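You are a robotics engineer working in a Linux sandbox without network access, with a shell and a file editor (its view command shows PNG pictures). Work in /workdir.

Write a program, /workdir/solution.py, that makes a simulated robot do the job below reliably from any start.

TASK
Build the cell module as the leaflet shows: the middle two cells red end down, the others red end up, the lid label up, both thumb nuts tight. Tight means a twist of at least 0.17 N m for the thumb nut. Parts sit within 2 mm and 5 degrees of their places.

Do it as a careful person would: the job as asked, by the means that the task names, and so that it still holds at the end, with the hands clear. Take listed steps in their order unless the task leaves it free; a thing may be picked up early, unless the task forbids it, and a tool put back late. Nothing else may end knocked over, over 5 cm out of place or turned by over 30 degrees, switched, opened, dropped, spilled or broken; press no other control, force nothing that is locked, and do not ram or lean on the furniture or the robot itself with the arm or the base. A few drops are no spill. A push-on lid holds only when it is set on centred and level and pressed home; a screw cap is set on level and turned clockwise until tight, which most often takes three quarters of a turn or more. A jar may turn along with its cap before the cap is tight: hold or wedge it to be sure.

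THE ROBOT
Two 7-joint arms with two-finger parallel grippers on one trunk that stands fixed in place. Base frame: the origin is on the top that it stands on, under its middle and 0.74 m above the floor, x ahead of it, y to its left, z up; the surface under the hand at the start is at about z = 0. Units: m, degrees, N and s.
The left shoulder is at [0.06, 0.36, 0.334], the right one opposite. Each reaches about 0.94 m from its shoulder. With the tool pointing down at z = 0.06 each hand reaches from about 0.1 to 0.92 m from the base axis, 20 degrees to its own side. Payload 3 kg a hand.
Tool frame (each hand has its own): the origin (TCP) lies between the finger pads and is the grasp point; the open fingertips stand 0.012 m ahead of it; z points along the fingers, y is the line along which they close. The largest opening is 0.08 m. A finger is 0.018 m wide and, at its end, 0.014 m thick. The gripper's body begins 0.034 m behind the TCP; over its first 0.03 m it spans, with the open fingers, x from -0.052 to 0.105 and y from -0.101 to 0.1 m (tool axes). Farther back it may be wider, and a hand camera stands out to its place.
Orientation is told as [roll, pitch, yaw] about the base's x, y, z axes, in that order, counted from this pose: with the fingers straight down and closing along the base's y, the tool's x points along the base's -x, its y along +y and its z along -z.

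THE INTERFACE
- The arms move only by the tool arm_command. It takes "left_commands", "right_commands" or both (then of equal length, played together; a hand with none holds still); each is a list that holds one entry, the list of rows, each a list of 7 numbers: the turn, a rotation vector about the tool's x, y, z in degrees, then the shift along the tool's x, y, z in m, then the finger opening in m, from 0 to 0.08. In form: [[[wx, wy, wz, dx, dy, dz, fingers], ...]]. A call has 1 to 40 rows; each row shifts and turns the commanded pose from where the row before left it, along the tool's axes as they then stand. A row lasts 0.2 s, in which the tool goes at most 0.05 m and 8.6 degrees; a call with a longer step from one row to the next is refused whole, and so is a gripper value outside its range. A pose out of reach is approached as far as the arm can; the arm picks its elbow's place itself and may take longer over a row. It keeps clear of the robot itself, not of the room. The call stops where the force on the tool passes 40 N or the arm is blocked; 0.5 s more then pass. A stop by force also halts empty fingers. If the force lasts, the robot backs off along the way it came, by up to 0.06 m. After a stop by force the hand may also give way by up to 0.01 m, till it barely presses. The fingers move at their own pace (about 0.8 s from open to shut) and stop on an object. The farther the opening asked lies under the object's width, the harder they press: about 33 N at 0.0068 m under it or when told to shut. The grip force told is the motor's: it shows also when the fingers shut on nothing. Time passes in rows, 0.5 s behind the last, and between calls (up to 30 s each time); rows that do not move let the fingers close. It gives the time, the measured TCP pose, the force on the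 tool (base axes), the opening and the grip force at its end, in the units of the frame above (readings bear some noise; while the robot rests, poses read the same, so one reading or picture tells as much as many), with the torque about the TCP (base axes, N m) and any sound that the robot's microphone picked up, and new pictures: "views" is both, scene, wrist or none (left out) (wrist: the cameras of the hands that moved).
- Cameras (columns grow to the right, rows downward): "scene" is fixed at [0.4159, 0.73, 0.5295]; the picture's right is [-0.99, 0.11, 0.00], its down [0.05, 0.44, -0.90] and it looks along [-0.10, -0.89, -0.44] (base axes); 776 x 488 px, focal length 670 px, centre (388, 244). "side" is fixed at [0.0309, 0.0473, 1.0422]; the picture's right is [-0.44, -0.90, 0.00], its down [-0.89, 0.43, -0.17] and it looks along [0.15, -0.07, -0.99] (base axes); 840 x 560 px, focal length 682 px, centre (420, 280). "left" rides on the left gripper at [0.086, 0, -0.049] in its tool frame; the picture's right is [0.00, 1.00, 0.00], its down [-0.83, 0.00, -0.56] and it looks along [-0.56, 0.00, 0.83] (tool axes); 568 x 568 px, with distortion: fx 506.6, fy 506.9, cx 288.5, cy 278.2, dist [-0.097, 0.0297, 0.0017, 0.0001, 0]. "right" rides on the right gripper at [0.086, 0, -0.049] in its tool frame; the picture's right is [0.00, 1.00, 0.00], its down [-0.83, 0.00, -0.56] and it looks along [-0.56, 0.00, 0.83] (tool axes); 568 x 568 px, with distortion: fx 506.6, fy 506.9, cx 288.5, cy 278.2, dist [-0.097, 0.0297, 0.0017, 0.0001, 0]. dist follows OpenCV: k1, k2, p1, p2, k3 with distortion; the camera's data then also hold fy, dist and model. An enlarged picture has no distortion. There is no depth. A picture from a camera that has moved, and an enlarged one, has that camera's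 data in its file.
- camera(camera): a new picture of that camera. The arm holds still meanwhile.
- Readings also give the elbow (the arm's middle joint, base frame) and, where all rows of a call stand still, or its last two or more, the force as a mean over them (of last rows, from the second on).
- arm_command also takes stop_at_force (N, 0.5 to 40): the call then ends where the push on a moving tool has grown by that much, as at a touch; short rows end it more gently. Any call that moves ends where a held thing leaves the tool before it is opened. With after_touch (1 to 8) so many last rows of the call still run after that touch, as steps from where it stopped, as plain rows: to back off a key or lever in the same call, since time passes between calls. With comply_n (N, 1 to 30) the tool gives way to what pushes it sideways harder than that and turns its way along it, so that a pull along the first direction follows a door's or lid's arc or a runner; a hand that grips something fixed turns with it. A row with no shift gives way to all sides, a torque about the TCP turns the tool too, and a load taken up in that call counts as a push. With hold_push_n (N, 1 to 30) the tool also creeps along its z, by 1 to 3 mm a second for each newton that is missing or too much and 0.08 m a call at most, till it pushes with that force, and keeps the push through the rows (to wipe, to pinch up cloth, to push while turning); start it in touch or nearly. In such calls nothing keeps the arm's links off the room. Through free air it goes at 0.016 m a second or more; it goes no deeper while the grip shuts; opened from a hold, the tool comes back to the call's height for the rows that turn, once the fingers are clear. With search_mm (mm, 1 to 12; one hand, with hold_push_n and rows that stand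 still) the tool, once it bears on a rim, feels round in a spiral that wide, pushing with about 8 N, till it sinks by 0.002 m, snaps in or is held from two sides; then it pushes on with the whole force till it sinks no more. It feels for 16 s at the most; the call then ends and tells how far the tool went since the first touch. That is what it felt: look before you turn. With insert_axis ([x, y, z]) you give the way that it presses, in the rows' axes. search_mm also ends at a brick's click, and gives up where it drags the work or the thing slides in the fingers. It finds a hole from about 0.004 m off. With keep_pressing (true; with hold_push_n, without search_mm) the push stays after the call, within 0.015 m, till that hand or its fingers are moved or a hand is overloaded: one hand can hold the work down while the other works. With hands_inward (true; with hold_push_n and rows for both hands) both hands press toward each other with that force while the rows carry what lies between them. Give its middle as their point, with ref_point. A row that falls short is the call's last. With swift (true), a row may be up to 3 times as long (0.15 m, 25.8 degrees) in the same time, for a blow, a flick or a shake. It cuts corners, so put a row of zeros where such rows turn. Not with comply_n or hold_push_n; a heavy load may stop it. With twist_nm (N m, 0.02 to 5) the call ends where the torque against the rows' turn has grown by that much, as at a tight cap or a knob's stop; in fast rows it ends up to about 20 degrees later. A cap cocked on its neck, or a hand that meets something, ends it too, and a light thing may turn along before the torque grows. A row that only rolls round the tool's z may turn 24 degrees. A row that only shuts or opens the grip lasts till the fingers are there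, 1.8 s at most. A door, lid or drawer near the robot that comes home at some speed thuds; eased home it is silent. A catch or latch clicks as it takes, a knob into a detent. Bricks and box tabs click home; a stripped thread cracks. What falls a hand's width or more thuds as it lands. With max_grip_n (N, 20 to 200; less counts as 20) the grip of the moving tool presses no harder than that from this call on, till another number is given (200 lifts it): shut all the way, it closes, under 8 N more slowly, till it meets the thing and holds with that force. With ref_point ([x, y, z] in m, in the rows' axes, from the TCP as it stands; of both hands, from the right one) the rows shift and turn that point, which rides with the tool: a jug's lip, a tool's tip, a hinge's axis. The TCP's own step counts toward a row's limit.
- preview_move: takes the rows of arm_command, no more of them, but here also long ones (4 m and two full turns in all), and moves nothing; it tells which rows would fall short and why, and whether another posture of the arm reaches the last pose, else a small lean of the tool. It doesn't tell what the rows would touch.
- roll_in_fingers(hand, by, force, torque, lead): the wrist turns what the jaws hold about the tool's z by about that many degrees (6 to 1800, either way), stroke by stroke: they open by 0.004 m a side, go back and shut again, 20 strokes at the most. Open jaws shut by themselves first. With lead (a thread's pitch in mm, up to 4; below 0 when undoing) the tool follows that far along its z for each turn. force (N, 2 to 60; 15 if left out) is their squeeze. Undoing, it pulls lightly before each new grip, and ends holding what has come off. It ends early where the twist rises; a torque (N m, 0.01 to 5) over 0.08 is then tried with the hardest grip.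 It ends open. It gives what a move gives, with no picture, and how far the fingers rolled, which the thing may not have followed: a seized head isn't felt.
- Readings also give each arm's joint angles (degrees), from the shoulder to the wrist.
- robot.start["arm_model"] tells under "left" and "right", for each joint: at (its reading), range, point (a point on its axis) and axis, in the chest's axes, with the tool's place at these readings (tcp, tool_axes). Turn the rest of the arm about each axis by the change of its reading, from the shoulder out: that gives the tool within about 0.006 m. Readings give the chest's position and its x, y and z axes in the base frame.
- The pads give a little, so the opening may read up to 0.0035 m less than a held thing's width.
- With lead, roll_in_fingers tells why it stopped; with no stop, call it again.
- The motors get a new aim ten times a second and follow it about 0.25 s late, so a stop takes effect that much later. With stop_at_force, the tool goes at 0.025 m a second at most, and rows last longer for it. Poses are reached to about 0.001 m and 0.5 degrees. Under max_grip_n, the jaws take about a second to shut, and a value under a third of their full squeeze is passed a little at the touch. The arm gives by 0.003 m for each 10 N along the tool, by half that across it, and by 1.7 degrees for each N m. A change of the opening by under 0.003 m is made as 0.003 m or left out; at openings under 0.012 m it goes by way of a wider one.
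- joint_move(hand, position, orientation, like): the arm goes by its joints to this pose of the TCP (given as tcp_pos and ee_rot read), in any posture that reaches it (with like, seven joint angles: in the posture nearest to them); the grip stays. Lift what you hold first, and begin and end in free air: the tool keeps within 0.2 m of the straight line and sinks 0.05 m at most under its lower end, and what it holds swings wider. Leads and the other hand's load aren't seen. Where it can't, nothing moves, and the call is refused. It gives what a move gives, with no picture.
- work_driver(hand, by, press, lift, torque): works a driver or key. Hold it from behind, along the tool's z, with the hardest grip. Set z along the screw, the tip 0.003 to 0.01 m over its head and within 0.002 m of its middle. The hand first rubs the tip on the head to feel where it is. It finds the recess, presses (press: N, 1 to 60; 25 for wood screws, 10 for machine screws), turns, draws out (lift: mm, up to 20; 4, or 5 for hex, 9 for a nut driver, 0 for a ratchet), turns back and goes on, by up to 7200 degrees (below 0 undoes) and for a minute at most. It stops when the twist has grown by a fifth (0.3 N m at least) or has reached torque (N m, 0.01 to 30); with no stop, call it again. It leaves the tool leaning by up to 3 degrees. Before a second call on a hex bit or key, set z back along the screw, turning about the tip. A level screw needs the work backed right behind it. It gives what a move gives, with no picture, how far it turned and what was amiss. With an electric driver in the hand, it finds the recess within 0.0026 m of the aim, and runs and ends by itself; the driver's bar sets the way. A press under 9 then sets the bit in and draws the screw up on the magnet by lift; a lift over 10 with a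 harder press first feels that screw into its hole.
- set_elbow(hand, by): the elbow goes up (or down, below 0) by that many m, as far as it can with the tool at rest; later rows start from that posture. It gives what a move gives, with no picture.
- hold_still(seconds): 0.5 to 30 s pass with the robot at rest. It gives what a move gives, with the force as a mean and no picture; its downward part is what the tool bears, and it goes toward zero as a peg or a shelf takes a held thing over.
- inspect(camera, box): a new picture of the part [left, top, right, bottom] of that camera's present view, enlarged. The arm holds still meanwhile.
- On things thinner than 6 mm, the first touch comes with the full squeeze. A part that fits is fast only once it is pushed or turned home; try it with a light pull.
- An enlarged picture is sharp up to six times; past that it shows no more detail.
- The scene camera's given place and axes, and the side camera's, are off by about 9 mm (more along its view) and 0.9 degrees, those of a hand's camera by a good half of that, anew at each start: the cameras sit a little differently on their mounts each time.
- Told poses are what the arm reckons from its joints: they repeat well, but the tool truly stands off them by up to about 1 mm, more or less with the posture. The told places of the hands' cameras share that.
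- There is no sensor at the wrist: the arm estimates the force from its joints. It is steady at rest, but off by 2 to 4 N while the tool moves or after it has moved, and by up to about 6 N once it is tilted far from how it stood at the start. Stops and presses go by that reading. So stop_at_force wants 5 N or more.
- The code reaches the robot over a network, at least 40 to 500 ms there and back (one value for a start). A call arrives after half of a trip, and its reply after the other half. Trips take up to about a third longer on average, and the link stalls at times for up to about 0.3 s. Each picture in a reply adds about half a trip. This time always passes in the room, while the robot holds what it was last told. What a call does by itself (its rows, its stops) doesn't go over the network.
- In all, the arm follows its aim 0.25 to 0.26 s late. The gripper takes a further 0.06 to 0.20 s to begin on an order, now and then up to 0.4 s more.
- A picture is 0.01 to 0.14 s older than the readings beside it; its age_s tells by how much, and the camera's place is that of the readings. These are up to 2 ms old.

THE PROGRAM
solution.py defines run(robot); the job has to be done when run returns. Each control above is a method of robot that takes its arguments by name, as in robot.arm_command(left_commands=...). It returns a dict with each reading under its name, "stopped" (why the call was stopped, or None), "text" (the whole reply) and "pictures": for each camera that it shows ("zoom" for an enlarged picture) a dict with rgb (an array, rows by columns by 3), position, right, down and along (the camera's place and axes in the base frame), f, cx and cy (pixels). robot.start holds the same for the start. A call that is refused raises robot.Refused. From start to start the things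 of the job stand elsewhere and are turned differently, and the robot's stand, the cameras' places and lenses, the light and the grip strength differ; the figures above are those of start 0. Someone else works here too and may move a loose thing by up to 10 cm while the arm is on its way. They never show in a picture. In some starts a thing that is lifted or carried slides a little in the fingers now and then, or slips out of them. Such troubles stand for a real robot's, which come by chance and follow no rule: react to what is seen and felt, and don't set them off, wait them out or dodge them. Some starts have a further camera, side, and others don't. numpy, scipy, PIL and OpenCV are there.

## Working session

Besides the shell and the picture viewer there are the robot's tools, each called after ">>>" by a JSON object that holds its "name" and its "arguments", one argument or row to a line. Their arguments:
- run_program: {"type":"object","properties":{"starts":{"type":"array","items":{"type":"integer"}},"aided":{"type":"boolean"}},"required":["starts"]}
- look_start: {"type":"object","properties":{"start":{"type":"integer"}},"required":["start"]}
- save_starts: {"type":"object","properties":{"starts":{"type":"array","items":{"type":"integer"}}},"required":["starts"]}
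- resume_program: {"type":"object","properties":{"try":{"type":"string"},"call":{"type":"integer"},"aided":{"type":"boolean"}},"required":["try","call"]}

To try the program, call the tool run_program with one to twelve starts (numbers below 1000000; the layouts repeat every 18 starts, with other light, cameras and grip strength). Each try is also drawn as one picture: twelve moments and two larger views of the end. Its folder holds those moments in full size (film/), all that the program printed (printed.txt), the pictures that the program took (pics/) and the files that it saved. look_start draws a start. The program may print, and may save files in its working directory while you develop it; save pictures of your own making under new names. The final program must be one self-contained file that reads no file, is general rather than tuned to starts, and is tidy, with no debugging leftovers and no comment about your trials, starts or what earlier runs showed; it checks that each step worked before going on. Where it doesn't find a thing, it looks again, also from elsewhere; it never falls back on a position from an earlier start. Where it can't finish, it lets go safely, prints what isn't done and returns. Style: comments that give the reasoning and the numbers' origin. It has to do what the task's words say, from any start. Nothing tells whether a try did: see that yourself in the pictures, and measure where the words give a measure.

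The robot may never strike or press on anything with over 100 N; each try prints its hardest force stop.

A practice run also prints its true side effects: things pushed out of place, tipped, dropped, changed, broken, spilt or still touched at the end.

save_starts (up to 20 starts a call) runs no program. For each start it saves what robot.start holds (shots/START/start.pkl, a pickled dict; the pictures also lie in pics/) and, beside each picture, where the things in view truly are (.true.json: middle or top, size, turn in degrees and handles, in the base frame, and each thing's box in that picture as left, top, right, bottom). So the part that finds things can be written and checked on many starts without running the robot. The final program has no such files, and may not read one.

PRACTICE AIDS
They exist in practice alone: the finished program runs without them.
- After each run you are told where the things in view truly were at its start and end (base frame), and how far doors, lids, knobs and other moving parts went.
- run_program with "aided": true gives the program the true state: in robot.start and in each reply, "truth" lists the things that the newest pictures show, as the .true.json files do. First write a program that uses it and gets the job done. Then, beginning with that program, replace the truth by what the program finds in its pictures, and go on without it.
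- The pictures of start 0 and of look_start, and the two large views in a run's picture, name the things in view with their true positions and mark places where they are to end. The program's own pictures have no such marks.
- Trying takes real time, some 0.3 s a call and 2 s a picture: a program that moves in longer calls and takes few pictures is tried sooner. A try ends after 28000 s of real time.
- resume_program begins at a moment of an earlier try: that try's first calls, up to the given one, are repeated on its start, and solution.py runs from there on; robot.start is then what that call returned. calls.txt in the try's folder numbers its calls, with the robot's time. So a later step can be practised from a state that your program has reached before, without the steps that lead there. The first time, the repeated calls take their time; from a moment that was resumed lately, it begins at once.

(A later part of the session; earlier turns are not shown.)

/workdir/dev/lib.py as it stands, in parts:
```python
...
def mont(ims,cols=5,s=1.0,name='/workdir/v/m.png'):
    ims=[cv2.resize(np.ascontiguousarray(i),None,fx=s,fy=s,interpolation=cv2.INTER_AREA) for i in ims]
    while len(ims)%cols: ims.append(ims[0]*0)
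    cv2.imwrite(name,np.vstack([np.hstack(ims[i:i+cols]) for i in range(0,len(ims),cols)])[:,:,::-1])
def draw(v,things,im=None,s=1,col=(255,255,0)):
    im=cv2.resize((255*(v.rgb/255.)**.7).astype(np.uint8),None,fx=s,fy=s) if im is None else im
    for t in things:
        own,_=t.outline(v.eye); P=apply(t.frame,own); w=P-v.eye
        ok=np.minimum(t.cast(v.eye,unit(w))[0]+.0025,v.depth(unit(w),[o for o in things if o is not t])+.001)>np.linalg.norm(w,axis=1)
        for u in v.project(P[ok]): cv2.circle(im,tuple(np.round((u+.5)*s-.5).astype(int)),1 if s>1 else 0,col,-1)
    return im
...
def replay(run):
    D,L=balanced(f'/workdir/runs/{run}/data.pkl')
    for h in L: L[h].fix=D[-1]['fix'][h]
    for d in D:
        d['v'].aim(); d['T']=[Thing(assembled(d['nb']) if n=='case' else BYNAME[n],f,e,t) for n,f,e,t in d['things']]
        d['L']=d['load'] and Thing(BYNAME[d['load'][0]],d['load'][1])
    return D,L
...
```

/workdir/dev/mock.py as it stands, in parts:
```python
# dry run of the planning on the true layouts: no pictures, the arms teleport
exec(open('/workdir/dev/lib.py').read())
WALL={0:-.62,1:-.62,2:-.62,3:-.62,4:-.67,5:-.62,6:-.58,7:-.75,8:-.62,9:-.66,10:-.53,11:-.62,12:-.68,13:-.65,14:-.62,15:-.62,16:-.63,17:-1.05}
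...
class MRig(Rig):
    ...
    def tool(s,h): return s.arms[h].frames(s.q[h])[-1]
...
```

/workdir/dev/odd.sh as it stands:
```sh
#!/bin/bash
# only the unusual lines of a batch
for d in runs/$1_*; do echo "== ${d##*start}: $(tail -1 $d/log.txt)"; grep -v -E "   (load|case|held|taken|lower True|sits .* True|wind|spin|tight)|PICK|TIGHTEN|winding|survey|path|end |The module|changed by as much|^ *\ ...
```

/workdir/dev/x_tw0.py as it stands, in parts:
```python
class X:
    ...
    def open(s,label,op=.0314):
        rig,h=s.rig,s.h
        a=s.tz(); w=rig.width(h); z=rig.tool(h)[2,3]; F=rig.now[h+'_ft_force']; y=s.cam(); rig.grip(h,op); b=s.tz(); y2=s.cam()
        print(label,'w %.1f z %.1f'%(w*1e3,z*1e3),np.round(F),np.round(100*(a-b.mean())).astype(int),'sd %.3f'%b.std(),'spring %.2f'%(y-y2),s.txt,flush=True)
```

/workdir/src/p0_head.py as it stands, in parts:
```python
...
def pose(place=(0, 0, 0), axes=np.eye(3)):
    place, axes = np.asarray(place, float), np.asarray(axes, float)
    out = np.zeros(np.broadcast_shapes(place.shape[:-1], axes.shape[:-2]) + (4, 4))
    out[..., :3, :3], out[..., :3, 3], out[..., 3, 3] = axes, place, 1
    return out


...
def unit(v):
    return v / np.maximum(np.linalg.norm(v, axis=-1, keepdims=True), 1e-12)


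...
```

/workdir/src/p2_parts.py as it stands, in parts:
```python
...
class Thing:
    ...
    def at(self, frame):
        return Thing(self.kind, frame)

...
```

```bash
cd /workdir; sed -n 371,730p src/p7_job.py
```

```text
        for part in parts:
            if stand := choose.direct(hands, part, seat, case):
                return self.pick(part, stand)
        # The best move makes the part ready for its seat; failing that, one may at least free it a little.
        gains = (lambda part, case: choose.direct(hands, part, seat, case),
                 lambda part, case: choose.can_hold(hands, part, seat),
                 lambda part, case: choose.can_hold(hands, part))
        for gain, part in itertools.product(gains, parts):
            if gain(part, case):
                continue
            slides = not is_upright_cell(part)
            if plan := slides and choose.dragging(hands, part, lambda moved: gain(moved, case)):
                return self.drag(part, *plan)
            if stand := choose.picking(hands, part, seat, lambda hand, load: self.resting(hand, load, seat, part)):
                return self.pick(part, stand)
            if plan := slides and choose.pushing(hands, part, lambda moved: gain(moved, case)):
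                return self.push(part, *plan)
            if self.shift_case(lambda moved: gain(part, moved) and self.suits(moved)):
                return None
        return self.unbar(f"no hand can take a part for {seat.name}")

    def resting(self, hand, load, seat, gone=None):
        """A stand to put a load on the table so that it can be taken again in a hold that seats it.

        For a fallen nut, any stand that tips it on is better than none.
        """
        choose, kind, case = self.choose, load.kind, self.case()
        if kind is CELL and seat.frame[2, 2] < 0:
            return None      # a cell can't stand on its button
        fallen, tipping = kind is NUT and load.frame[2, 2] > -0.5, None
        solids, near = self.scene.beside(gone)[1:], gone.frame if gone else self.origin
        spots = choose.free_spots(Thing(kind, pose((*near[:2, 3], -kind.corners[0, 2]))), solids)
        for spot in itertools.islice(spots, 24):
            stands = choose.righting(hand, load, spot, solids) if fallen else [choose.placing(hand, load, spot, solids)]
            for stand in filter(None, stands):
                part, tipping = at_rest(kind, stand.work @ load.frame, 0), tipping or stand
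                with self.scene.without(gone):
                    if (choose.direct(self.hands, part, seat, case) if part.frame[2, 2] > 0.5
                            else choose.can_hold(self.hands, part, seat)):
                        return stand
        return tipping if fallen else None

    def put_back(self):
        """Returns the load to where it was taken from, or else to any free spot."""
        load, things = self.load, self.scene.things
        around = [thing for thing in things if thing.kind is not BLOCK]
        stand = self.choose.placing(self.busy, load, self.origin, around)
        height = RESTS[load.kind.name][0][1] if abs(self.origin[2, 2]) > 0.9 else self.origin[2, 3]
        spots = self.choose.free_spots(load.at(raised(self.origin, height - self.origin[2, 3])), things)
        for frame in itertools.islice(spots, 24):
            stand = stand or self.choose.placing(self.busy, load, frame, things)
        if not stand:
            raise GiveUp(f"there is no place to put the {load.kind.name} down")
        self.set_down(stand)

    def set_down(self, stand):
        hand, kind, frame = stand.hand, self.load.kind, stand.work @ self.load.frame
        self.go(stand)
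        self.look(hand)
        tools = descent(frame @ inv(self.load.frame), self.load)
        self.check_room(stand, tools, np.vstack([finger_spheres(open_for(kind, True)), load_spheres(self.load)]),
                        [thing for thing in self.scene.things if thing.kind is not BLOCK])
        self.move(hand, tools[0])
        if not self.lower(hand, tools[-1], 0.006):
            self.choose.barred.append(stand)
            raise Setback(f"the {kind.name} met something above the table")
        self.leave()

    def lower(self, hand, tool, within):
        """Feels its way down to 1 mm past a pose, for a light touch. Tells whether the load got near enough."""
        height = (tool @ self.load.frame)[2, 3] + within
        self.rig.glide(hand, raised(tool, -0.001), stop_at_force=TOUCH)
        self.check_hold()
        if 0 < (self.rig.tool(hand) @ self.load.frame)[2, 3] - height < 0.004:
            self.see_load(self.snap(hand))      # a load that has slid in the fingers touches early
        return (self.rig.tool(hand) @ self.load.frame)[2, 3] < height

    def deliver(self, seat):
        """Brings the load to its seat, or else to the table for a better hold. Tells whether it is seated."""
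        rig, hand, case = self.rig, self.busy, self.case()
        stand = self.choose.seating(hand, self.load, seat, case, self.scene.things)
        if not stand:
            stand = self.resting(hand, self.load, seat)
            self.set_down(stand) if stand else self.put_back()
            return False
        goal = inv(case.frame) @ stand.work @ self.load.frame
        self.go(stand)
        # After two misses it looks from elsewhere. Then it tries 1.2 mm to each side, since the bevels
        # catch a part from about 1.5 mm off.
        for misses, aside in enumerate([(0, 0), (0, 0), (0, 0), (1, 0), (-1, 0), (0, 1), (0, -1)]):
            self.rise(hand)
            if misses == 2:
                self.review_case()
                self.go(stand)
            frame = self.see_case(*self.look(hand)).frame
            tool = frame @ pose(np.r_[aside, 0] * 0.0012) @ goal @ inv(self.load.frame)
            if not alike(tool, stand.work, 0.012, (4 if seat.kind is NUT else 8) * DEG):
                raise Setback(f"the case or the {seat.kind.name} has shifted")
            self.move(hand, descent(tool, self.load)[0])
            sweep = self.longest_stroke(stand, tool) if seat.kind is NUT else 0.0
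            if self.lower(hand, tool, seat.clear_at - goal[2, 3] + seat.frame[2, 3]):
                break
        else:
            self.choose.barred.append(stand)
            raise Setback(f"{seat.name} does not go in")
        # From here on the part belongs to the case: whatever happens, the fingers open before they rise.
        self.load, self.released, seat.turned = None, True, sweep
        self.scene.build_up([*self.filled, seat], self.filled)
        if sweep:
            rig.roll(hand, sweep, PITCH * sweep / (2 * np.pi))
        self.let_go(seat.kind)
        return True

    def sits(self, seat):
        """Whether a look from the side shows a part at its seat, rather than above it or nowhere.

        At its true height a part scores 0.3 to 0.8, 3 mm off it half of that, and if it is missing 0.1.
        """
        beneath = case_with(other for other in self.filled if other is not seat)
        for distance in (0.17, 0.2, 0.25):
            middle = apply(self.case().frame @ seat.now, seat.kind.corners[-1:] * UP)[0]
            if view := self.observe(middle, distance, DICE.permutation(SPINS)[:12], np.array([-15, 0, 20]) * DEG):
                case, worths = self.see_case(view, None), []
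                others = [Thing(beneath, case.frame), *self.scene.beside(case)]
                for lift in np.array([0, 3, 6, 10, 15, 22]) * MM:
                    part = Thing(seat.kind, raised(case.frame @ seat.now, lift))
                    found, support = refine([view], part, others, SEATED / 4, (3, 2))
                    worths.append(support * view.match(found, others).score)
                self.note = worths
                if worths[0] > max(0.18, 0.8 * max(worths)):
                    return True
        return False

    # ---- screwing

    def longest_stroke(self, stand, tool):
        """How far the arm's own control lets the tool turn from a pose, up to a stand's sweep."""
        for sweep in SWEEPS[SWEEPS <= stand.sweep]:
            if self.rig.reaches(stand.hand, [tool, *turning(sweep + 8 * DEG)(tool)]):
                return sweep
        self.choose.barred.append(stand)
        raise Cramped("the arm has no room to turn the nut")

    def wind(self, hand, seat, start, angle, press=0.0, force=FULL_GRIP):
        """One stroke, and the way back with open fingers. Tells whether the pads slipped round the nut.

        press is the push on the nut, as a share of the grip force. The arm's give turns it into a way.
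        Under that push, pads that slip round also slide down, by 2 mm or more; else by about 0.5 mm.
        """
        rig = self.rig
        self.move(hand, start)
        rig.grip(hand, 0, force)
        if abs(rig.width(hand) - 0.005) < 0.002:      # the fingers have closed on the bare post
            self.vacate(seat)
        if abs(rig.width(hand) - NUT.width) > 0.002:
            raise Setback(f"{seat.name} is not between the fingers")
        self.strength = rig.now[hand + "_grip_force"]
        if press:
            self.move(hand, raised(start, -press * self.strength * GIVE))
        height, seat.turned = rig.tool(hand)[2, 3], seat.turned + angle
        rig.roll(hand, angle, PITCH * angle / (2 * np.pi))
        slide = height - rig.tool(hand)[2, 3]
        rig.grip(hand, open_for(NUT, True))
        self.move(hand, start @ pose(axes=turn(2, angle)))
        rig.roll(hand, -angle)
        self.slide = slide
        return slide > 0.0014

    def follow_spin(self, hand, seat):
        """Finds the case again after a stroke, and gives how far it has turned along with the nut."""
        view, case = self.snap(hand), self.case()
        before, post, others = self.scene.settled(case).frame, pose((case.frame @ seat.frame)[:3, 3]), self.scene.beside(case)
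        self.scene.build_up(self.filled)
        guesses = (case.at(post @ pose(axes=turn(2, -a)) @ inv(post) @ before) for a in np.arange(0, 49, 4) * DEG)
        case.frame = max((refine([view], guess, others, RESTING, (12, 8, 4, 2)) for guess in guesses),
                         key=lambda fit: fit[1])[0].frame
        return apart(before, case.frame)[1]

    def tighten(self, seat):
        """Runs a started nut down in long strokes, then twists it in short ones as hard as can be.

        The pads slip round the nut at 0.009 N m for each N of grip, so at 0.18 N m or more. The case
        spins on the table at about that twist too, but holds 0.009 N m more for each N of push on it.
        """
        if not (stand := self.choose.winding(self.hands, self.case(), seat)):
            self.unbar(f"no hand has room to turn {seat.name}")
            return False
        hand = self.busy = stand.hand

        def start():
            tool = over_nut(self.case(), seat, heading(stand.work) + np.pi)
            if not alike(tool, stand.work, 0.012, 8 * DEG):
                raise Setback("the case has shifted")
            return tool

        self.rig.grip(hand, open_for(NUT, True))
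        self.go(stand)
        self.see_case(*self.look(hand))
        self.move(hand, descent(start())[0])
        sweep = self.longest_stroke(stand, start())
        self.move(hand, start(), stop_at_force=TOUCH)
        while (angle := min(sweep, DOWN - 30 * DEG - seat.turned)) > 10 * DEG:
            self.wind(hand, seat, start(), angle)
        # With the lightest grip the pads slip before the case spins. A nut may have taken the thread late.
        slips = 0
        while slips < 2:
            if seat.turned > 2 * DOWN:
                self.take_off(hand, seat)
                raise Setback(f"{seat.name} does not take the thread")
            slips = slips + 1 if self.wind(hand, seat, start(), SWEEPS[-1], 1 / 3, LIGHT_GRIP) else 0
        # The push uses up some of the pads' hold, so it is eased till the case begins to spin.
        # From 28 N of grip on, a slip under the first push already means 0.22 N m.
        self.follow_spin(hand, seat)
        for press in (1 / 3, 0.2, 0.15, 0.15, 0.1, 0.1):
            slipped = self.wind(hand, seat, start(), 40 * DEG, press)
            if self.follow_spin(hand, seat) > 4 * DEG or slipped and self.strength > 28:
                break
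        self.rise(hand)
        return True

    def vacate(self, seat):
        seat.turned = 0.0
        self.filled.remove(seat)
        self.scene.build_up(self.filled)

    def take_off(self, hand, seat):
        """Lifts a loose nut off its post."""
        self.vacate(seat)
        self.load = Thing(NUT, inv(self.rig.aim[hand]) @ self.case().frame @ seat.now)
        self.rig.grip(hand, 0)

    # ---- the whole

    def insist(self, step, what):
        """Repeats a step till it tells that it is done, and picks itself up after each setback."""
        troubled = False
        for _ in range(20):
            try:
                if troubled:
                    self.recover()
                troubled = False
                if step():
                    return
            except Setback as setback:
                print(f"{what}: {setback}; trying again")
                troubled = True
                if isinstance(setback, Cramped):
                    self.choose.caution, self.good_place = self.choose.caution + 0.007, np.eye(4)
        raise GiveUp(f"{what} failed again and again")

    def recover(self):
        """Gets the working hand aloft, with its load if it still has that."""
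        rig, hand, load = self.rig, self.busy, self.load
        rig.rest()
        lost = load and abs(rig.width(hand) - load.kind.width) > 0.004
        if lost:
            spot, seat = rig.tool(hand)[:3, 3] * (1, 1, 0), self.seats[len(self.done)]
            # What slips out over the case may fall right into its seat, and in the lift back into its place.
            if load.kind is seat.kind and np.linalg.norm(spot - self.last_seen["case"]) < 0.08:
                self.scene.build_up(self.filled, [*self.filled, seat])
                self.released = True
            lift = (rig.tool(hand) @ load.frame - self.origin)[:3, 3]
            if lift[2] > 0.015 and np.linalg.norm(lift[:2]) < 0.04:
                self.scene.things.append(Thing(load.kind, self.origin, 0.008))
            self.last_seen[load.kind.name], self.load = spot, None
        if not self.load and rig.opening[hand] == 0:
            rig.grip(hand, rig.width(hand) + 0.007)
        self.rise(hand)
        if lost:
            self.look(hand)

    def unbar(self, reason):
        """With no way left, those that failed once get another chance."""
        if not self.choose.barred and not self.choose.caution:
            raise GiveUp(reason)
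        self.choose.barred, self.choose.caution = [], 0.0

    def shift_case(self, serves):
        """Drags the case to a place that serves. Tells whether it did."""
        case = self.case()
        if plan := self.choose.dragging(self.hands, case, serves):
            self.drag(case, *plan)
            self.review_case()      # held by a post, it may have swung round
        return bool(plan)

    def suits(self, case, parts=()):
        """Whether the hands can do the rest of the work on the case, and can take some parts beside it."""
        return (all(self.choose.can_hold(self.hands, part) for part in parts)
                and self.choose.workable(self.hands, case, self.seats[len(self.done):]))

    def make_room(self):
        """Moves the case if it stands too close to something. Where it can't, a leaning hand may manage."""
        case = self.case()
        if not alike(case.frame, self.good_place, 0.01, 5 * DEG):
            if not self.suits(case):
                slabs = [thing for thing in self.scene.things
                         if thing.kind in SLABS and self.choose.can_hold(self.hands, thing)]
                if self.shift_case(lambda moved: self.suits(moved, slabs)) or self.shift_case(self.suits):
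                    return
            self.good_place = case.frame

    def fill(self, seat):
        if not self.released:
            if not self.load:
                self.make_room()
                self.fetch(seat)
            if not self.load or not self.deliver(seat):
                return False
        if self.sits(seat):
            self.filled.append(seat)
        self.released = False
        self.scene.build_up(self.filled)
        if seat not in self.filled:
            raise Setback("the part is not in its seat")
        return True

    def finish(self, seat):
        """Fills a seat, unless that is done, and tightens a nut."""
        if seat not in self.filled and not self.fill(seat):
            return False
        if seat.kind is NUT:
            self.make_room()
            if not self.tighten(seat):
                return False
            self.scene.build_up(self.filled)
            if not self.sits(seat):
                raise Setback("the nut is not down on the lid")
        self.done.append(seat)
        return True

    def build(self):
        self.insist(self.survey, "looking round")
        for seat in self.seats:
            self.insist(lambda: self.finish(seat), seat.name)

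    def withdraw(self):
        """Puts down whatever is still held and folds both arms away."""
        self.recover()
        if self.load:
            self.put_back()
        for hand in sorted(HANDS, key=lambda hand: self.rig.is_near(hand, PARKS)):
            self.travel(hand, PARKS[0])
        return True


def run(robot):
    job = Job(robot)
    for stage in (job.build, lambda: job.insist(job.withdraw, "clearing the hands")):
        try:
            stage()
        except GiveUp as reason:
            print(f"Giving up: {reason}.")
    left = [seat.name for seat in job.seats if seat not in job.done]
    print(f"Not done: {', '.join(left)}." if left else "The module is built and both nuts are tight.")
```

```bash
cd /workdir; dev/odd.sh 032 150; grep -n -B3 -A6 "\-80.6" runs/032_start61/log.txt | cut -c1-170
```

```text
== 55: [1040|134] end 78
cell 2: no free way was found
right  (right hand): the held thing left the tool; the commanded pose [69, -6, 3, -134, 2, 122, -102] [72, -8, -4, -149, -2, 132, -140]
cell 4:  (right hand): the held thing left the tool
[308|82] DROP cell tool (202.0,88.5,272.7) from (149.7,226.9,40.9) now (205.0,105.0,11.0) t90
[323|85]   sits cell 4 False [0 0 0 0 0 0] #31
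cell 4: the part is not in its seat
[445|95]   lower False dz 11.2 [-0.3, 1.0, 2.7]
[454|95]   lower False dz 11.3 [0.4, -0.3, 3.5]
[470|96]   lower False dz 10.9 [0.2, 0.1, 3.2]
[478|97]   lower False dz 11.3 [-0.1, 0.4, 2.3]
[487|97]   lower False dz 8.8 [0.3, 0.0, -0.9]
[495|98]   lower False dz 11.3 [0.7, 0.8, 2.2]
[504|98]   lower False dz 11.1 [0.5, -0.1, 2.9]
cell 6: cell 6 does not go in
[508|101] SET_DOWN (321.7,-15.5,57.5) right yaw -75 lean 80 q[37, 7, -9, -154, 100, 103, 64] #48
== 61: [1075|102] end 76
[390|68] DRAG plate (270.0,-230.0) 157 -> 157
[459|76] DRAG lid (320.0,-370.0) 106 -> 106
[792|91] DRAG nutU (300.0,-110.0) -0 -> -0
== 63: [868|94] end 68
the plate: the plate is not in the fingers
[372|61] DROP plate tool (263.6,-172.1,14.3) from (265.6,-187.1,-0.4) now (261.0,-90.0,4.0) t0
nut 2: nut 2 is not between the fingers
nut 2: the case is not where it was
== 67: [832|102] end 58
== 68: [810|86] end 58
== 70: [810|80] end 61
nut 2: the nut is not in the fingers
[621|71] DROP nut tool (349.7,-70.6,14.5) from (349.6,-70.5,0.0) now (277.0,-33.0,7.0) t0 (118.0,9.0,100.0) t0
== 72: [1056|152] end 74
[120|40] DRAG case (230.0,-100.0) 8 -> -22
left a move was refused: it found no way there; nothing moved [-10, -27, 1, -109, -6, 114, 114] [45, -20, 0, -35, 0, 90, 45]
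[434|87] DRAG case (250.0,-70.0) -20 -> -80
[485|103] DRAG case (250.0,-70.0) -22 -> -82
[535|120] DRAG case (240.0,-80.0) -32 -> -62
[828|143] DRAG nutU (330.0,-40.0) 0 -> 0
[858|145] DRAG nutU (330.0,-40.0) -0 -> -0
== 73: [902|85] end 67
left a move was refused: it found no way there; nothing moved [-1, -30, 0, -100, 0, 70, 44] [17, -15, 0, -165, 2, 90, 46]
the lid: the lid is not in the fingers
[432|64] DROP lid tool (266.0,-123.1,14.1) from (265.9,-122.9,-0.3) now (169.0,-142.0,6.0) t0
left  (left hand): the held thing left the tool; the commanded pose  [-52, -10, 4, -156, 1, 146, 128] [-60, -1, -9, -155, 0, 153, -38]
nut 1:  (left hand): the held thing left the tool
[495|68] DROP nut tool (321.9,58.9,181.5) from (356.8,102.5,-0.0) now (316.0,60.0,7.0) t0 (391.0,18.0,7.0) t0
[666|75] DRAG nutU (340.0,80.0) -0 -> -0
nut 2: the fingers met something on the way to the nut
[683|77] DRAG nutU (340.0,80.0) -0 -> -0
nut 2: the fingers met something on the way to the nut
[700|78] DRAG nutU (340.0,80.0) -0 -> -0
== 74: [855|98] end 63
[127|43] DRAG case (160.0,130.0) 55 -> 85
the lid: the lid is not in the fingers
[457|80] DROP lid tool (327.0,-264.0,14.1) from (327.1,-264.2,-0.4) now (273.0,-347.0,6.0) t0
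== 75: [797|78] end 58
== 78: [1085|115] end 66
the plate: a closer look shows too little room for the hand
[453|83] PUSH plate (117.4,-201.9,-0.4) left yaw -123 lean -10 q[-63, 25, -15, -118, -2, 150, 94] (-75.3,49.3)
[832|105] DRAG nutU (430.0,270.0) -0 -> -0
== 80: [1060|105] end 64
[419|67] PUSH plate (127.4,-212.7,-0.1) left yaw -123 lean -10 q[-63, 27, -14, -115, -2, 148, 94] (-75.6,48.8)
left a move was refused: it found no way there; nothing moved [-16, 53, -78, -130, 65, 121, -58] [-30, 3, -26, -149, 3, 152, 166]
[775|93] DRAG nutU (370.0,60.0) -0 -> -0
9-[190|47] PICK cellD (335.3,83.0,40.9) left yaw 135 lean 0 q[-41, -12, -4, -157, -2, 145, 226] hold (0.0,0.0,28.0) #21
10-[206|47]   held w 0.0208 25.2
11-[214|48]   load (0.0,0.0,28.0) tilt -0.0 sup 0.87  err(0.2,0.9,0.4) tilt 180 #22
12:[214|48]   case (183.9,-80.6) -38.5  err(-0.1,0.4,0.1) tilt 0 dyaw 0.5
13-[221|48]   lower True dz -1.1 [-0.5, 2.1, 1.0]
14-[234|53]   case (184.1,-80.7) -38.5  err(0.1,0.3,0.2) tilt 0 dyaw 0.5
15-[234|53]   sits cell 2 True [43 17  9  8  6  4] #23
16-[234|53] PICK cellU (337.0,33.2,41.1) left yaw 135 lean 0 q[-52, -6, 2, -150, 0, 144, 220] hold (0.0,0.0,28.0) #24
17-[250|54]   held w 0.0208 24.5
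18-[256|54]   load (-0.1,0.0,28.2) tilt -0.3 sup 0.50  err(0.7,-0.2,-0.6) tilt 0 #25
--
23-[269|56] PICK cellU (287.0,31.7,41.0) left yaw 120 lean 0 q[-58, -11, 3, -155, 1, 145, 229] hold (0.0,0.0,28.0) #27
24-[284|56]   held w 0.0206 25.1
25-[292|56]   load (-0.0,-0.1,28.6) tilt -0.0 sup 0.69  err(0.5,-0.2,-0.1) tilt 0 #28
26:[292|57]   case (184.2,-80.6) -38.4  err(0.2,0.4,-0.0) tilt 0 dyaw 0.6
27-[298|57]   lower True dz -0.8 [-0.1, 0.5, -1.1]
28-[306|58]   case (184.1,-80.5) -38.4  err(0.1,0.5,0.1) tilt 0 dyaw 0.6
29-[306|58]   sits cell 4 True [36  9 12  6  3  0] #29
30-[306|58] PICK cellU (98.4,18.7,34.9) left yaw 180 lean -10 q[34, 57, -104, -160, 55, 122, 106] hold (4.9,0.0,27.6) #30
31-      path left 4
32-[328|59]   held w 0.0206 25.0
33-      path left 4
34-[339|60]   load (5.0,-0.1,28.4) tilt 10.0 sup 0.77  err(-0.1,-0.5,-0.4) tilt 0 #31
35:[339|60]   case (184.0,-80.6) -38.6  err(0.0,0.4,0.2) tilt 0 dyaw 0.4
36-[346|60]   lower True dz -1.0 [0.9, 0.4, 0.9]
37:[351|61]   case (183.8,-80.6) -38.4  err(-0.2,0.4,-0.2) tilt 0 dyaw 0.6
38-[351|61]   sits cell 5 True [56 15 21 14  9  9] #32
39-[351|62] PICK cellU (330.8,-86.9,35.0) left yaw 135 lean 0 q[-57, 8, -1, -132, 0, 140, 211] hold (0.0,0.0,28.0) #33
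40-[368|62]   held w 0.0208 25.1
41-[376|62]   load (-0.0,0.0,28.2) tilt -0.0 sup 0.65  err(-0.0,-0.5,0.1) tilt 0 #34
42-[376|63]   case (184.0,-80.8) -38.4  err(0.0,0.2,0.2) tilt 0 dyaw 0.6
43-[384|63]   lower True dz -1.2 [0.7, 1.8, 0.0]
--
48-[412|69]   taken 0.34 0.26 0.2 #37
49-[412|69]   held w 0.0538 24.7
50-[423|70] PICK plate (269.7,-229.5,-0.3) left yaw 157 lean 0 q[-72, 28, 2, -110, -1, 138, 178] hold (-0.0,0.0,14.0) #39
51:[440|70]   taken 0.73 0.49 -80.6 #40
52-[440|70]   held w 0.0533 25.0
53-[448|71]   load (-0.2,-0.2,14.3) tilt -0.6 sup 0.57  err(-0.5,-0.2,-0.4) tilt 0 dyaw 0.4 #41
54-[448|72]   case (184.1,-80.8) -38.4  err(0.1,0.2,0.1) tilt 0 dyaw 0.6
55-[453|72]   lower True dz 0.3 [0.7, 0.5, 3.2]
56:[459|73]   case (184.2,-80.6) -38.5  err(0.2,0.4,0.1) tilt 0 dyaw 0.5
57-[459|73]   sits the plate True [68  8  7  4  2  1] #42
58-[459|76] DRAG lid (320.0,-370.0) 106 -> 106
59-[459|76] PICK lid (226.8,-377.4,-0.0) right yaw -74 lean 40 q[-99, -77, 82, -170, 69, 63, 28] hold (0.3,0.0,23.0) #43
60-[488|77]   taken 0.54 0.39 -0.6 #44
61-[488|77]   held w 0.0536 24.9
62-[498|77] PICK lid (319.9,-370.3,0.1) left yaw -74 lean 0 q[-71, 55, 1, -61, -1, 117, 49] hold (0.0,0.0,14.5) #46
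--
71-[545|81] PICK nutU (342.7,-152.4,-0.0) left yaw 30 lean 0 q[-59, 22, -2, -120, 1, 142, -47] hold (0.0,0.0,14.4) #50
72-[560|81]   held w 0.0239 25.8
73-[570|82]   load (0.0,0.0,14.4) tilt -0.0 sup 0.24  err(-0.3,0.0,-0.9) tilt 0 #51
74:[570|82]   case (184.0,-80.6) -38.6  err(-0.0,0.4,-0.1) tilt 0 dyaw 0.4
75-      ["stopped in row 2 (left hand): the force on the tool changed by as much as was asked; the commanded pose now 
76-[574|82]   lower True dz -0.1 [0.4, 1.1, 0.8]
77-[586|83]   case (183.9,-80.4) -38.8  err(-0.1,-0.4,-0.2) tilt 0 dyaw 0.2
78-[586|83]   sits nut 1 True [47  5  7  6  1  0] #52
79-[586|83] TIGHTEN nut 1 case -38.8
80-      winding left yaw -45 lean 0 q[0, 1, -78, -153, 3, 153, 10] sweep 270
```

```bash
cd /workdir; cat dev/lib.py; cat dev/ed.py
```

```text
import glob
exec(compile(''.join(open(f).read() for f in sorted(glob.glob('/workdir/src/p*.py'))),'ALL','exec'))
import pickle,json,sys,time
np.set_printoptions(precision=3,suppress=True,linewidth=200)
def start(k): return pickle.load(open(f'/workdir/shots/{k}/start.pkl','rb'))
def truth(k):
    out={}
    for f in glob.glob(f'/workdir/shots/{k}/pics/*.true.json'):
        d=json.load(open(f)); d=d if isinstance(d,list) else d.get('things',d.get('truth'))
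        for t in d: out[(t['name'],tuple(t['centre']))]=t
    return list(out.values())
def load(path):
    D=pickle.load(open(path,'rb')); L={}
    for d in D:
        if d['pic']['rgb'].ndim<3: d['pic']['rgb']=cv2.imdecode(d['pic']['rgb'],1)
        if d['h'] not in L: L[d['h']]=Lens(d['pic'])
        d['v']=View(d['pic'],d['tool'],d['opening'],L[d['h']])
    return D,L
KINDS={'cell case':CASE,'battery cell':CELL,'thumb nut':NUT,'contact plate':PLATE,'module lid':LID,'cell block':BLOCK}
def true_thing(t):
    k=KINDS[t['name']]; c=np.array(t['centre'],float); R=turn(2,t['yaw']*DEG)
    if k is CELL: return Thing(k,pose(c,R@turn(0,t['tilt']*DEG)))
    c[2]=t['foot_top_z'][0]
    return Thing(k,pose(c,R))
def true_things(T): return [true_thing(t) for t in T if t['name'] in KINDS]
def mont(ims,cols=5,s=1.0,name='/workdir/v/m.png'):
    ims=[cv2.resize(np.ascontiguousarray(i),None,fx=s,fy=s,interpolation=cv2.INTER_AREA) for i in ims]
    while len(ims)%cols: ims.append(ims[0]*0)
    cv2.imwrite(name,np.vstack([np.hstack(ims[i:i+cols]) for i in range(0,len(ims),cols)])[:,:,::-1])
def draw(v,things,im=None,s=1,col=(255,255,0)):
    im=cv2.resize((255*(v.rgb/255.)**.7).astype(np.uint8),None,fx=s,fy=s) if im is None else im
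    for t in things:
        own,_=t.outline(v.eye); P=apply(t.frame,own); w=P-v.eye
        ok=np.minimum(t.cast(v.eye,unit(w))[0]+.0025,v.depth(unit(w),[o for o in things if o is not t])+.001)>np.linalg.norm(w,axis=1)
        for u in v.project(P[ok]): cv2.circle(im,tuple(np.round((u+.5)*s-.5).astype(int)),1 if s>1 else 0,col,-1)
    return im
PAL=np.array([(200,170,120),(150,90,160),(0,170,0),(255,0,0),(255,130,0),(255,255,0),(0,0,0),(220,220,255),(0,0,255)],np.uint8)
def balanced(path):
    D,L=load(path)
    for h in L: L[h].balance([d['v'] for d in D if d['h']==h and d['tag']=='pan'])
    return D,L
PAL=np.array([(200,170,120),(0,170,0),(255,0,0),(255,130,0),(255,255,0),(90,90,120),(0,0,255)],np.uint8)
def nm(t): return t.kind.name+('' if t.kind is not CELL else 'U' if t.frame[2,2]>.9 else 'D' if t.frame[2,2]<-.9 else 'L')
def nearest(t,TT):
    c=[o for o in TT if nm(o)==nm(t)]
    o=min(c,key=lambda o:np.linalg.norm(o.place-t.place),default=None)
    return (o,np.linalg.norm(o.place-t.place)) if o else (None,9)
BYNAME={k.name:k for k in (CASE,CELL,NUT,BLOCK,PLATE,LID)}
def assembled(nb):
    k=CASE
    for s in leaflet_seats():
        if len(k.bodies)>=nb: break
        k=k.carrying(s.kind,s.frame)
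    return k
def replay(run):
    D,L=balanced(f'/workdir/runs/{run}/data.pkl')
    for h in L: L[h].fix=D[-1]['fix'][h]
    for d in D:
        d['v'].aim(); d['T']=[Thing(assembled(d['nb']) if n=='case' else BYNAME[n],f,e,t) for n,f,e,t in d['things']]
        d['L']=d['load'] and Thing(BYNAME[d['load'][0]],d['load'][1])
    return D,L
def bright(v): return (255*(v.rgb/255.)**.7).astype(np.uint8)
def crop(im,c,r,s=1):
    c=np.clip(np.round(c).astype(int),r,np.array(im.shape[1::-1])//s-r); return im[(c[1]-r)*s:(c[1]+r)*s,(c[0]-r)*s:(c[0]+r)*s]
import glob
def sub(old,new,n=1):
    hits=[p for p in sorted(glob.glob('/workdir/src/p*.py')) if old in open(p).read()]
    assert len(hits)==1,(old[:80],hits)
    s=open(hits[0]).read(); assert s.count(old)==n,(old[:80],s.count(old)); open(hits[0],'w').write(s.replace(old,new))
def method(name,new,indent='    '):
    """replace a def (with its body) by new text"""
    import re
    pat=re.compile(r'^'+indent+r'def '+name+r'\(.*?(?=\n\n'+(indent+r'(?:def |@|# ---)|\n\n\n|\n?\Z' if indent else r'\n|\n?\Z')+')',re.S|re.M)
    hits=[p for p in sorted(glob.glob('/workdir/src/p*.py')) if pat.search(open(p).read())]
    assert len(hits)==1,(name,hits)
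    s=open(hits[0]).read(); assert len(pat.findall(s))==1,name
    open(hits[0],'w').write(pat.sub(lambda m:new.strip('\n'),s))
```

```bash
cd /workdir; export OMP_NUM_THREADS=1 OPENBLAS_NUM_THREADS=1; cat > dev/t_a.py <<'E'
exec(open('/workdir/dev/lib.py').read())
D,L=replay('032_start61')
d=D[40]; v=d['v']
pl=d['L'].at(v.tool@d['L'].frame)
along=unit(v.tool[:3,0]*(1,1,0))
ims=[draw(v,[pl]),draw(v,[pl.at(pose(-0.0806*along)@pl.frame)],col=(0,255,255))]
D,L=replay('032_start55')
for k in (39,41,42,48): 
    d=D[k]; v=d['v']; T=d['T']+([d['L'].at(v.tool@d['L'].frame)] if d['L'] else [])
    ims.append(draw(v,T))
mont(ims,3,0.8)
E
rm -f v/m.png; python3 dev/t_a.py; grep -n -A32 "sits cell 5" runs/032_start55/log.txt | cut -c1-150
```

```text
49:[404|93]   sits cell 5 True [62 26 21 15 13  8] #37
50-[404|93] PICK cellL (206.5,105.7,10.5) right yaw -93 lean -10 q[53, 16, 21, -128, -11, 133, -140] hold (-22.7,0.0,9.5) #38
51-[427|94]   taken 0.39 0.41 1.7 #39
52-[427|94]   held w 0.02 43.5
53-      path right 4
54-[440|94]   load (-21.0,-0.2,9.3) tilt -80.0 sup 0.33  err(-1.0,-1.4,0.8) tilt 2 #40
55-[440|95]   case (234.0,19.4) 59.8  err(1.0,0.4,0.3) tilt 0 dyaw -0.2
56-      ["stopped in row 4 (right hand): the force on the tool changed by as much as was asked; the commanded pose now
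57-[445|95]   lower False dz 11.2 [-0.3, 1.0, 2.7]
58-[448|95]   load (-21.0,-0.2,9.3) tilt -80.0 sup 0.22  err(-1.2,-1.5,1.6) tilt 2 #41
59-[448|95]   case (234.0,19.4) 59.8  err(1.0,-0.6,0.3) tilt 0 dyaw -0.2
60-      ["stopped in row 4 (right hand): the force on the tool changed by as much as was asked; the commanded pose now
61-[454|95]   lower False dz 11.3 [0.4, -0.3, 3.5]
62-[459|95]   load (-21.0,-0.2,9.3) tilt -80.0 sup 0.34  err(-0.7,-1.5,-1.0) tilt 82 #42
63-[459|96]   case (233.1,19.3) 59.8  err(0.1,-0.7,0.3) tilt 0 dyaw -0.2
64-[464|96]   load (-21.2,-0.2,9.6) tilt -80.0 sup 0.28  err(-0.8,-1.2,1.5) tilt 2 #43
65-[464|96]   case (233.1,19.3) 59.8  err(0.1,-0.7,0.3) tilt 0 dyaw -0.2
66-      ["stopped in row 4 (right hand): the force on the tool changed by as much as was asked; the commanded pose now
67-[470|96]   lower False dz 10.9 [0.2, 0.1, 3.2]
68-[472|96]   load (-21.2,-0.2,9.6) tilt -80.0 sup 0.31  err(-1.1,-1.2,0.8) tilt 2 #44
69-[472|97]   case (233.1,19.3) 59.8  err(0.1,-0.7,0.3) tilt 0 dyaw -0.2
70-      ["stopped in row 4 (right hand): the force on the tool changed by as much as was asked; the commanded pose now
71-[478|97]   lower False dz 11.3 [-0.1, 0.4, 2.3]
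72-[481|97]   load (-21.2,-0.2,9.6) tilt -80.0 sup 0.25  err(-1.3,-1.4,0.7) tilt 3 #45
73-[481|97]   case (233.1,19.3) 59.8  err(0.1,-0.7,0.3) tilt 0 dyaw -0.2
74-      ["stopped in row 4 (right hand): the force on the tool changed by as much as was asked; the commanded pose now
75-[487|97]   lower False dz 8.8 [0.3, 0.0, -0.9]
76-[489|97]   load (-21.2,-0.2,9.6) tilt -80.0 sup 0.36  err(-1.2,-1.0,0.5) tilt 3 #46
77-[489|98]   case (233.1,19.3) 59.8  err(0.1,-0.7,0.3) tilt 0 dyaw -0.2
78-      ["stopped in row 4 (right hand): the force on the tool changed by as much as was asked; the commanded pose now
79-[495|98]   lower False dz 11.3 [0.7, 0.8, 2.2]
80-[498|98]   load (-21.2,-0.2,9.6) tilt -80.0 sup 0.36  err(-0.9,-0.8,0.6) tilt 3 #47
81-[498|98]   case (233.1,19.3) 59.8  err(0.1,-0.7,0.3) tilt 0 dyaw -0.2
```

View /workdir/v/m.png

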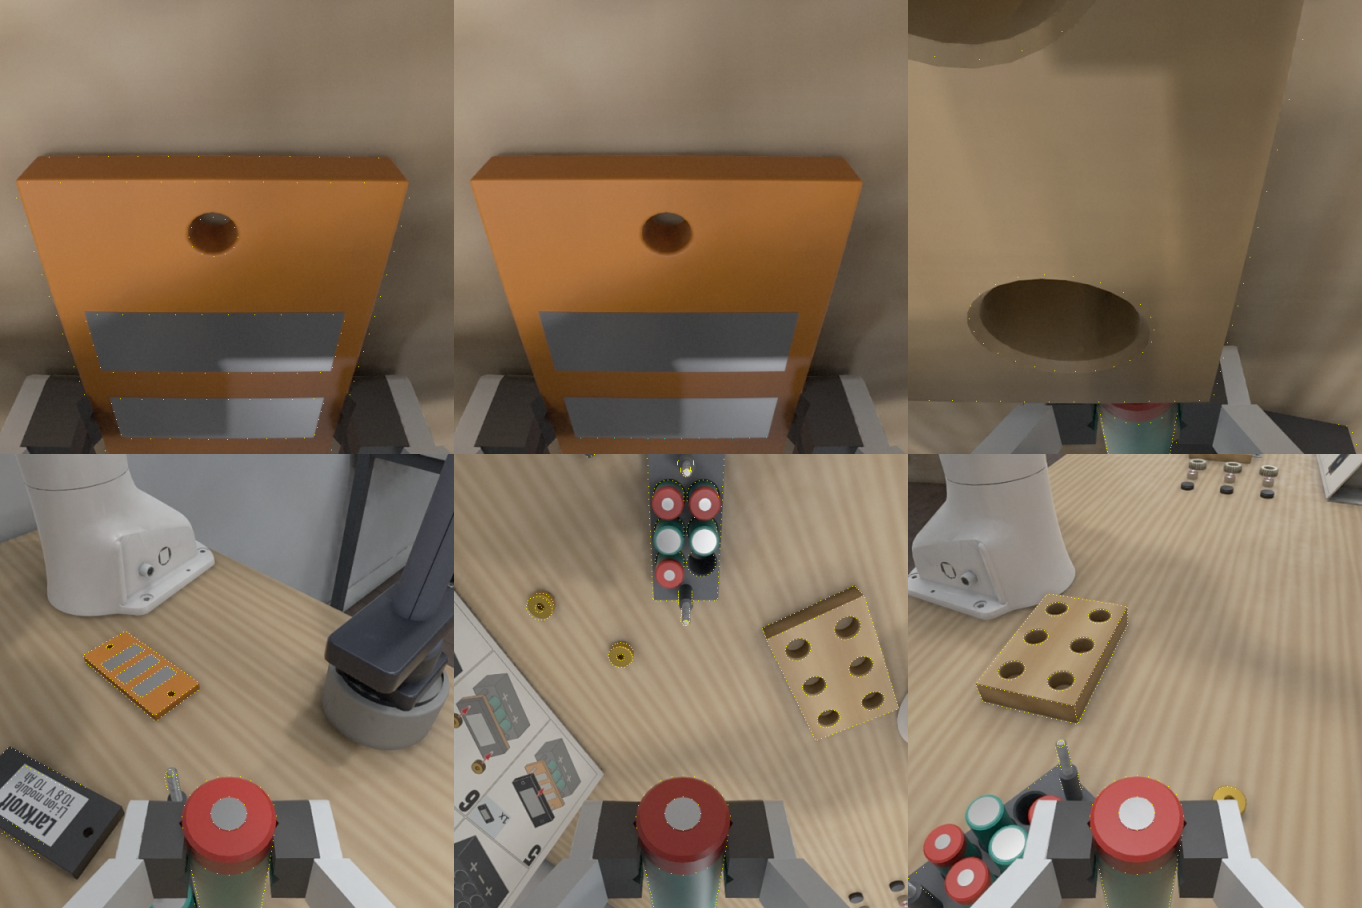

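```bash
cd /workdir; grep -n -A42 "sits nut 2" runs/032_start63/log.txt | head -60 | cut -c1-170; echo; grep -n -B2 -A22 "DRAG case (250.0,-70.0) -20" runs/032_start72/log.txt | cut -c1-150
```

```text
99:[660|79]   sits nut 2 True [59 10  5  8  1  1] #56
100-[660|79] TIGHTEN nut 2 case -78.6
101-      winding right yaw -105 lean 0 q[72, -2, 7, -155, 0, 154, -131] sweep 270
102-[665|81]   case (127.3,77.2) -78.7  err(2.3,-8.8,0.1) tilt 0 dyaw 0.3
103-      ["stopped in row 2 (right hand): the force on the tool changed by as much as was asked; the commanded pose now
104-nut 2: a move was stopped: stopped in row 2 (right hand): the force on the tool changed by as much as was asked; the commanded pose now lies on the row's line, as far
105-[670|81] TIGHTEN nut 2 case -78.7
106-      winding right yaw -105 lean 0 q[81, -3, -2, -157, 0, 154, -131] sweep 270
107-[674|82]   case (127.4,77.4) -78.7  err(2.4,-8.6,0.0) tilt 0 dyaw 0.3
108-      ["stopped in row 2 (right hand): the force on the tool changed by as much as was asked; the commanded pose now
109-nut 2: a move was stopped: stopped in row 2 (right hand): the force on the tool changed by as much as was asked; the commanded pose now lies on the row's line, as far
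110-[679|82] TIGHTEN nut 2 case -78.7
111-      winding right yaw -105 lean 0 q[81, -3, -2, -157, 0, 154, -131] sweep 270
112-[683|83]   case (127.1,78.0) -78.7  err(2.1,-8.0,0.1) tilt 0 dyaw 0.3
113-      ["stopped in row 2 (right hand): the force on the tool changed by as much as was asked; the commanded pose now
114-nut 2: a move was stopped: stopped in row 2 (right hand): the force on the tool changed by as much as was asked; the commanded pose now lies on the row's line, as far
115-[688|83] TIGHTEN nut 2 case -78.7
116-      winding right yaw -105 lean 0 q[81, -3, -2, -157, 0, 154, -131] sweep 270
117-[692|85]   case (127.3,77.8) -78.6  err(2.3,-8.2,0.1) tilt 0 dyaw 0.4
118-      ["stopped in row 2 (right hand): the force on the tool changed by as much as was asked; the commanded pose now
119-nut 2: a move was stopped: stopped in row 2 (right hand): the force on the tool changed by as much as was asked; the commanded pose now lies on the row's line, as far
120-[697|85] TIGHTEN nut 2 case -78.6
121-      winding right yaw -105 lean 0 q[81, -3, -2, -157, 0, 154, -131] sweep 270
122-[701|86]   case (127.4,77.7) -78.6  err(2.4,-8.3,0.2) tilt 0 dyaw 0.4
123-[714|86]   wind p0.00 g32 slide 0.8 sum 540 
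124-nut 2: nut 2 is not between the fingers; trying again
125-[720|86] TIGHTEN nut 2 case -78.6
126-      winding right yaw -105 lean 0 q[81, -3, -2, -157, 0, 154, -131] sweep 270
127-nut 2: the case is not where it was; trying again
128-[733|90] TIGHTEN nut 2 case -37.3
129-      winding left yaw 0 lean 0 q[-70, -13, -3, -168, -1, 156, -26] sweep 270
130-[746|92]   case (124.8,73.2) -37.4  err(-0.2,0.2,0.4) tilt 0 dyaw -0.4
131-[760|92]   wind p0.00 g32 slide 0.8 sum 810 
132-[769|92]   wind p0.00 g32 slide 0.6 sum 1080 
133-[779|92]   wind p0.00 g32 slide 0.4 sum 1350 
134-[789|92]   wind p0.00 g32 slide 0.8 sum 1620 
135-[799|92]   wind p0.00 g32 slide 0.7 sum 1890 
136-[809|92]   wind p0.00 g32 slide 0.5 sum 2130 
137-[816|92]   wind p0.33 g18 slide 0.6 sum 2178 case (-36.0, [0.125, 0.072]) rel [(100.0, 21.0), (100.0, 49.0)]
138-[824|92]   wind p0.33 g18 slide 0.6 sum 2226 case (-36.0, [0.125, 0.072]) rel [(100.0, 21.0), (100.0, 90.0)]
139-[832|92]   wind p0.33 g19 slide 1.7 sum 2274 case (-36.0, [0.125, 0.072]) rel [(100.0, 21.0), (100.0, 114.0)]
140-[839|92]   wind p0.33 g19 slide 1.9 sum 2322 case (-36.0, [0.125, 0.072]) rel [(100.0, 21.0), (100.0, 118.0)]
141-[841|93]   spin 1.1
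--
146:[860|94]   sits nut 2 True [59 26 11 19  7  6] #67
147-The module is built and both nuts are tight.
148-[868|94] end 68

50-[434|71]   case (229.6,-97.9) -20.3  err(-0.4,1.1,0.1) tilt 0 dyaw 0.7
51-[434|71]   sits cell 6 True [51 20 19 20 12 11] #38
52:[434|87] DRAG case (250.0,-70.0) -20 -> -80
53-[434|87] PICK case (229.6,-97.9,-0.2) right yaw -20 lean 0 CANDLE q[16, -52, 60, -167, 53, 121, 94] hold (-49.0,0.0,75.0) #39
54-[469|88]   held w 0.0105 42.4
55-      ["stopped in row 2 (right hand): the force on the tool changed by as much as was asked; the commanded pose now
56-[485|90]   case (230.4,-96.5) -21.7  err(-0.6,0.5,0.0) tilt 0 dyaw 0.3
57-[485|103] DRAG case (250.0,-70.0) -22 -> -82
58-[485|103] PICK case (230.4,-96.5,-0.2) right yaw -22 lean -0 q[13, -53, 62, -166, 54, 120, 94] hold (-49.0,0.0,75.0) #42
59-[519|105]   held w 0.0105 42.5
60-      ["stopped in row 5 (right hand): the force on the tool changed by as much as was asked; the commanded pose now
61-[535|107]   case (236.5,-87.9) -31.7  err(-0.5,0.1,-0.0) tilt 0 dyaw 0.3
62-[535|120] DRAG case (240.0,-80.0) -32 -> -62
63-[535|120] PICK case (236.5,-87.9,-0.3) right yaw -32 lean -0 q[9, -51, 65, -163, 55, 120, 103] hold (-49.0,0.0,75.0) #45
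64-[567|121]   held w 0.0105 41.4
65-      ["stopped in row 2 (right hand): the force on the tool changed by as much as was asked; the commanded pose now
66-[580|123]   case (238.3,-84.9) -35.1  err(0.3,0.1,-0.0) tilt 0 dyaw -0.1
67-[580|123] PICK plate (135.9,-179.4,-0.1) left yaw 172 lean 0 q[-78, 18, -1, -127, 0, 144, 154] hold (-30.0,0.0,14.0) #48
68-[600|126]   taken 0.55 0.56 -0.4 #49
69-[600|126]   held w 0.053 42.3
70-[607|127]   load (-30.0,-0.4,14.4) tilt 0.2 sup 0.66  err(0.7,-0.1,-0.6) tilt 0 dyaw -0.2 #50
71-[607|127]   case (238.8,-84.9) -35.2  err(0.8,0.1,-0.0) tilt 0 dyaw -0.2
72-      ["stopped in row 3 (left hand): the force on the tool changed by as much as was asked; the commanded pose now 
73-[612|127]   lower True dz 0.4 [2.0, -0.3, -1.2]
74-[618|128]   case (239.0,-84.5) -35.1  err(1.0,0.5,-0.1) tilt 0 dyaw -0.1
```

```bash
cd /workdir; export OMP_NUM_THREADS=1 OPENBLAS_NUM_THREADS=1; sed -n 84,102p runs/032_start63/log.txt | cut -c1-150; cat > dev/t_a.py <<'E'
exec(open('/workdir/dev/lib.py').read())
D,L=replay('032_start63')
ims=[]
for k in (55,56,57,58,59,62): 
    d=D[k]; v=d['v']; T=D[k+1]['T']+([d['L'].at(v.tool@d['L'].frame)] if d['L'] else [])
    ims.append(draw(v,T))
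mont(ims,3,0.9)
E
rm -f v/m.png; python3 dev/t_a.py; grep -c "a move was stopped" runs/03[12]*/log.txt | grep -v ":0"
```

```text
[599|75]   wind p0.33 g19 slide 2.1 sum 2274 case (-77.0, [0.126, 0.086]) rel [(100.0, 9.0)]
[606|75]   wind p0.33 g18 slide 2.1 sum 2322 case (-79.0, [0.125, 0.086]) rel [(100.0, 9.0)]
[607|76]   spin 3.1
[615|76]   wind p0.33 g32 slide 1.8 sum 2362 case (-79.0, [0.125, 0.086]) rel [(100.0, 21.0)]
[616|76]   spin 0.2
[618|76]   tight grip 32 sum 2362 case (-79.0, [0.125, 0.086]) rel [(100.0, 21.0)]
[621|77]   case (125.3,86.8) -78.5  err(0.3,0.8,0.4) tilt 0 dyaw 0.5
[621|77]   sits nut 1 True [46 14  8  8  2  2] #53
[621|77] PICK nutU (398.8,-59.4,0.0) right yaw 135 lean 0 q[55, 5, -13, -147, 2, 151, -50] hold (0.0,0.0,14.4) #54
[636|77]   held w 0.0236 32.1
[643|78]   load (0.0,-0.0,15.1) tilt -0.0 sup 0.31  err(0.7,0.9,-0.1) tilt 0 #55
[643|78]   case (125.5,87.3) -78.7  err(0.5,1.3,0.3) tilt 0 dyaw 0.3
      ["stopped in row 2 (right hand): the force on the tool changed by as much as was asked; the commanded pose now
[646|78]   lower True dz -0.2 [-1.4, -0.7, 0.4]
[660|79]   case (125.4,86.6) -78.6  err(0.4,0.6,0.3) tilt 0 dyaw 0.4
[660|79]   sits nut 2 True [59 10  5  8  1  1] #56
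[660|79] TIGHTEN nut 2 case -78.6
      winding right yaw -105 lean 0 q[72, -2, 7, -155, 0, 154, -131] sweep 270
[665|81]   case (127.3,77.2) -78.7  err(2.3,-8.8,0.1) tilt 0 dyaw 0.3
runs/031_start55/log.txt:2
runs/031_start64/log.txt:8
runs/032_start55/log.txt:2
runs/032_start63/log.txt:4
runs/032_start73/log.txt:2
```

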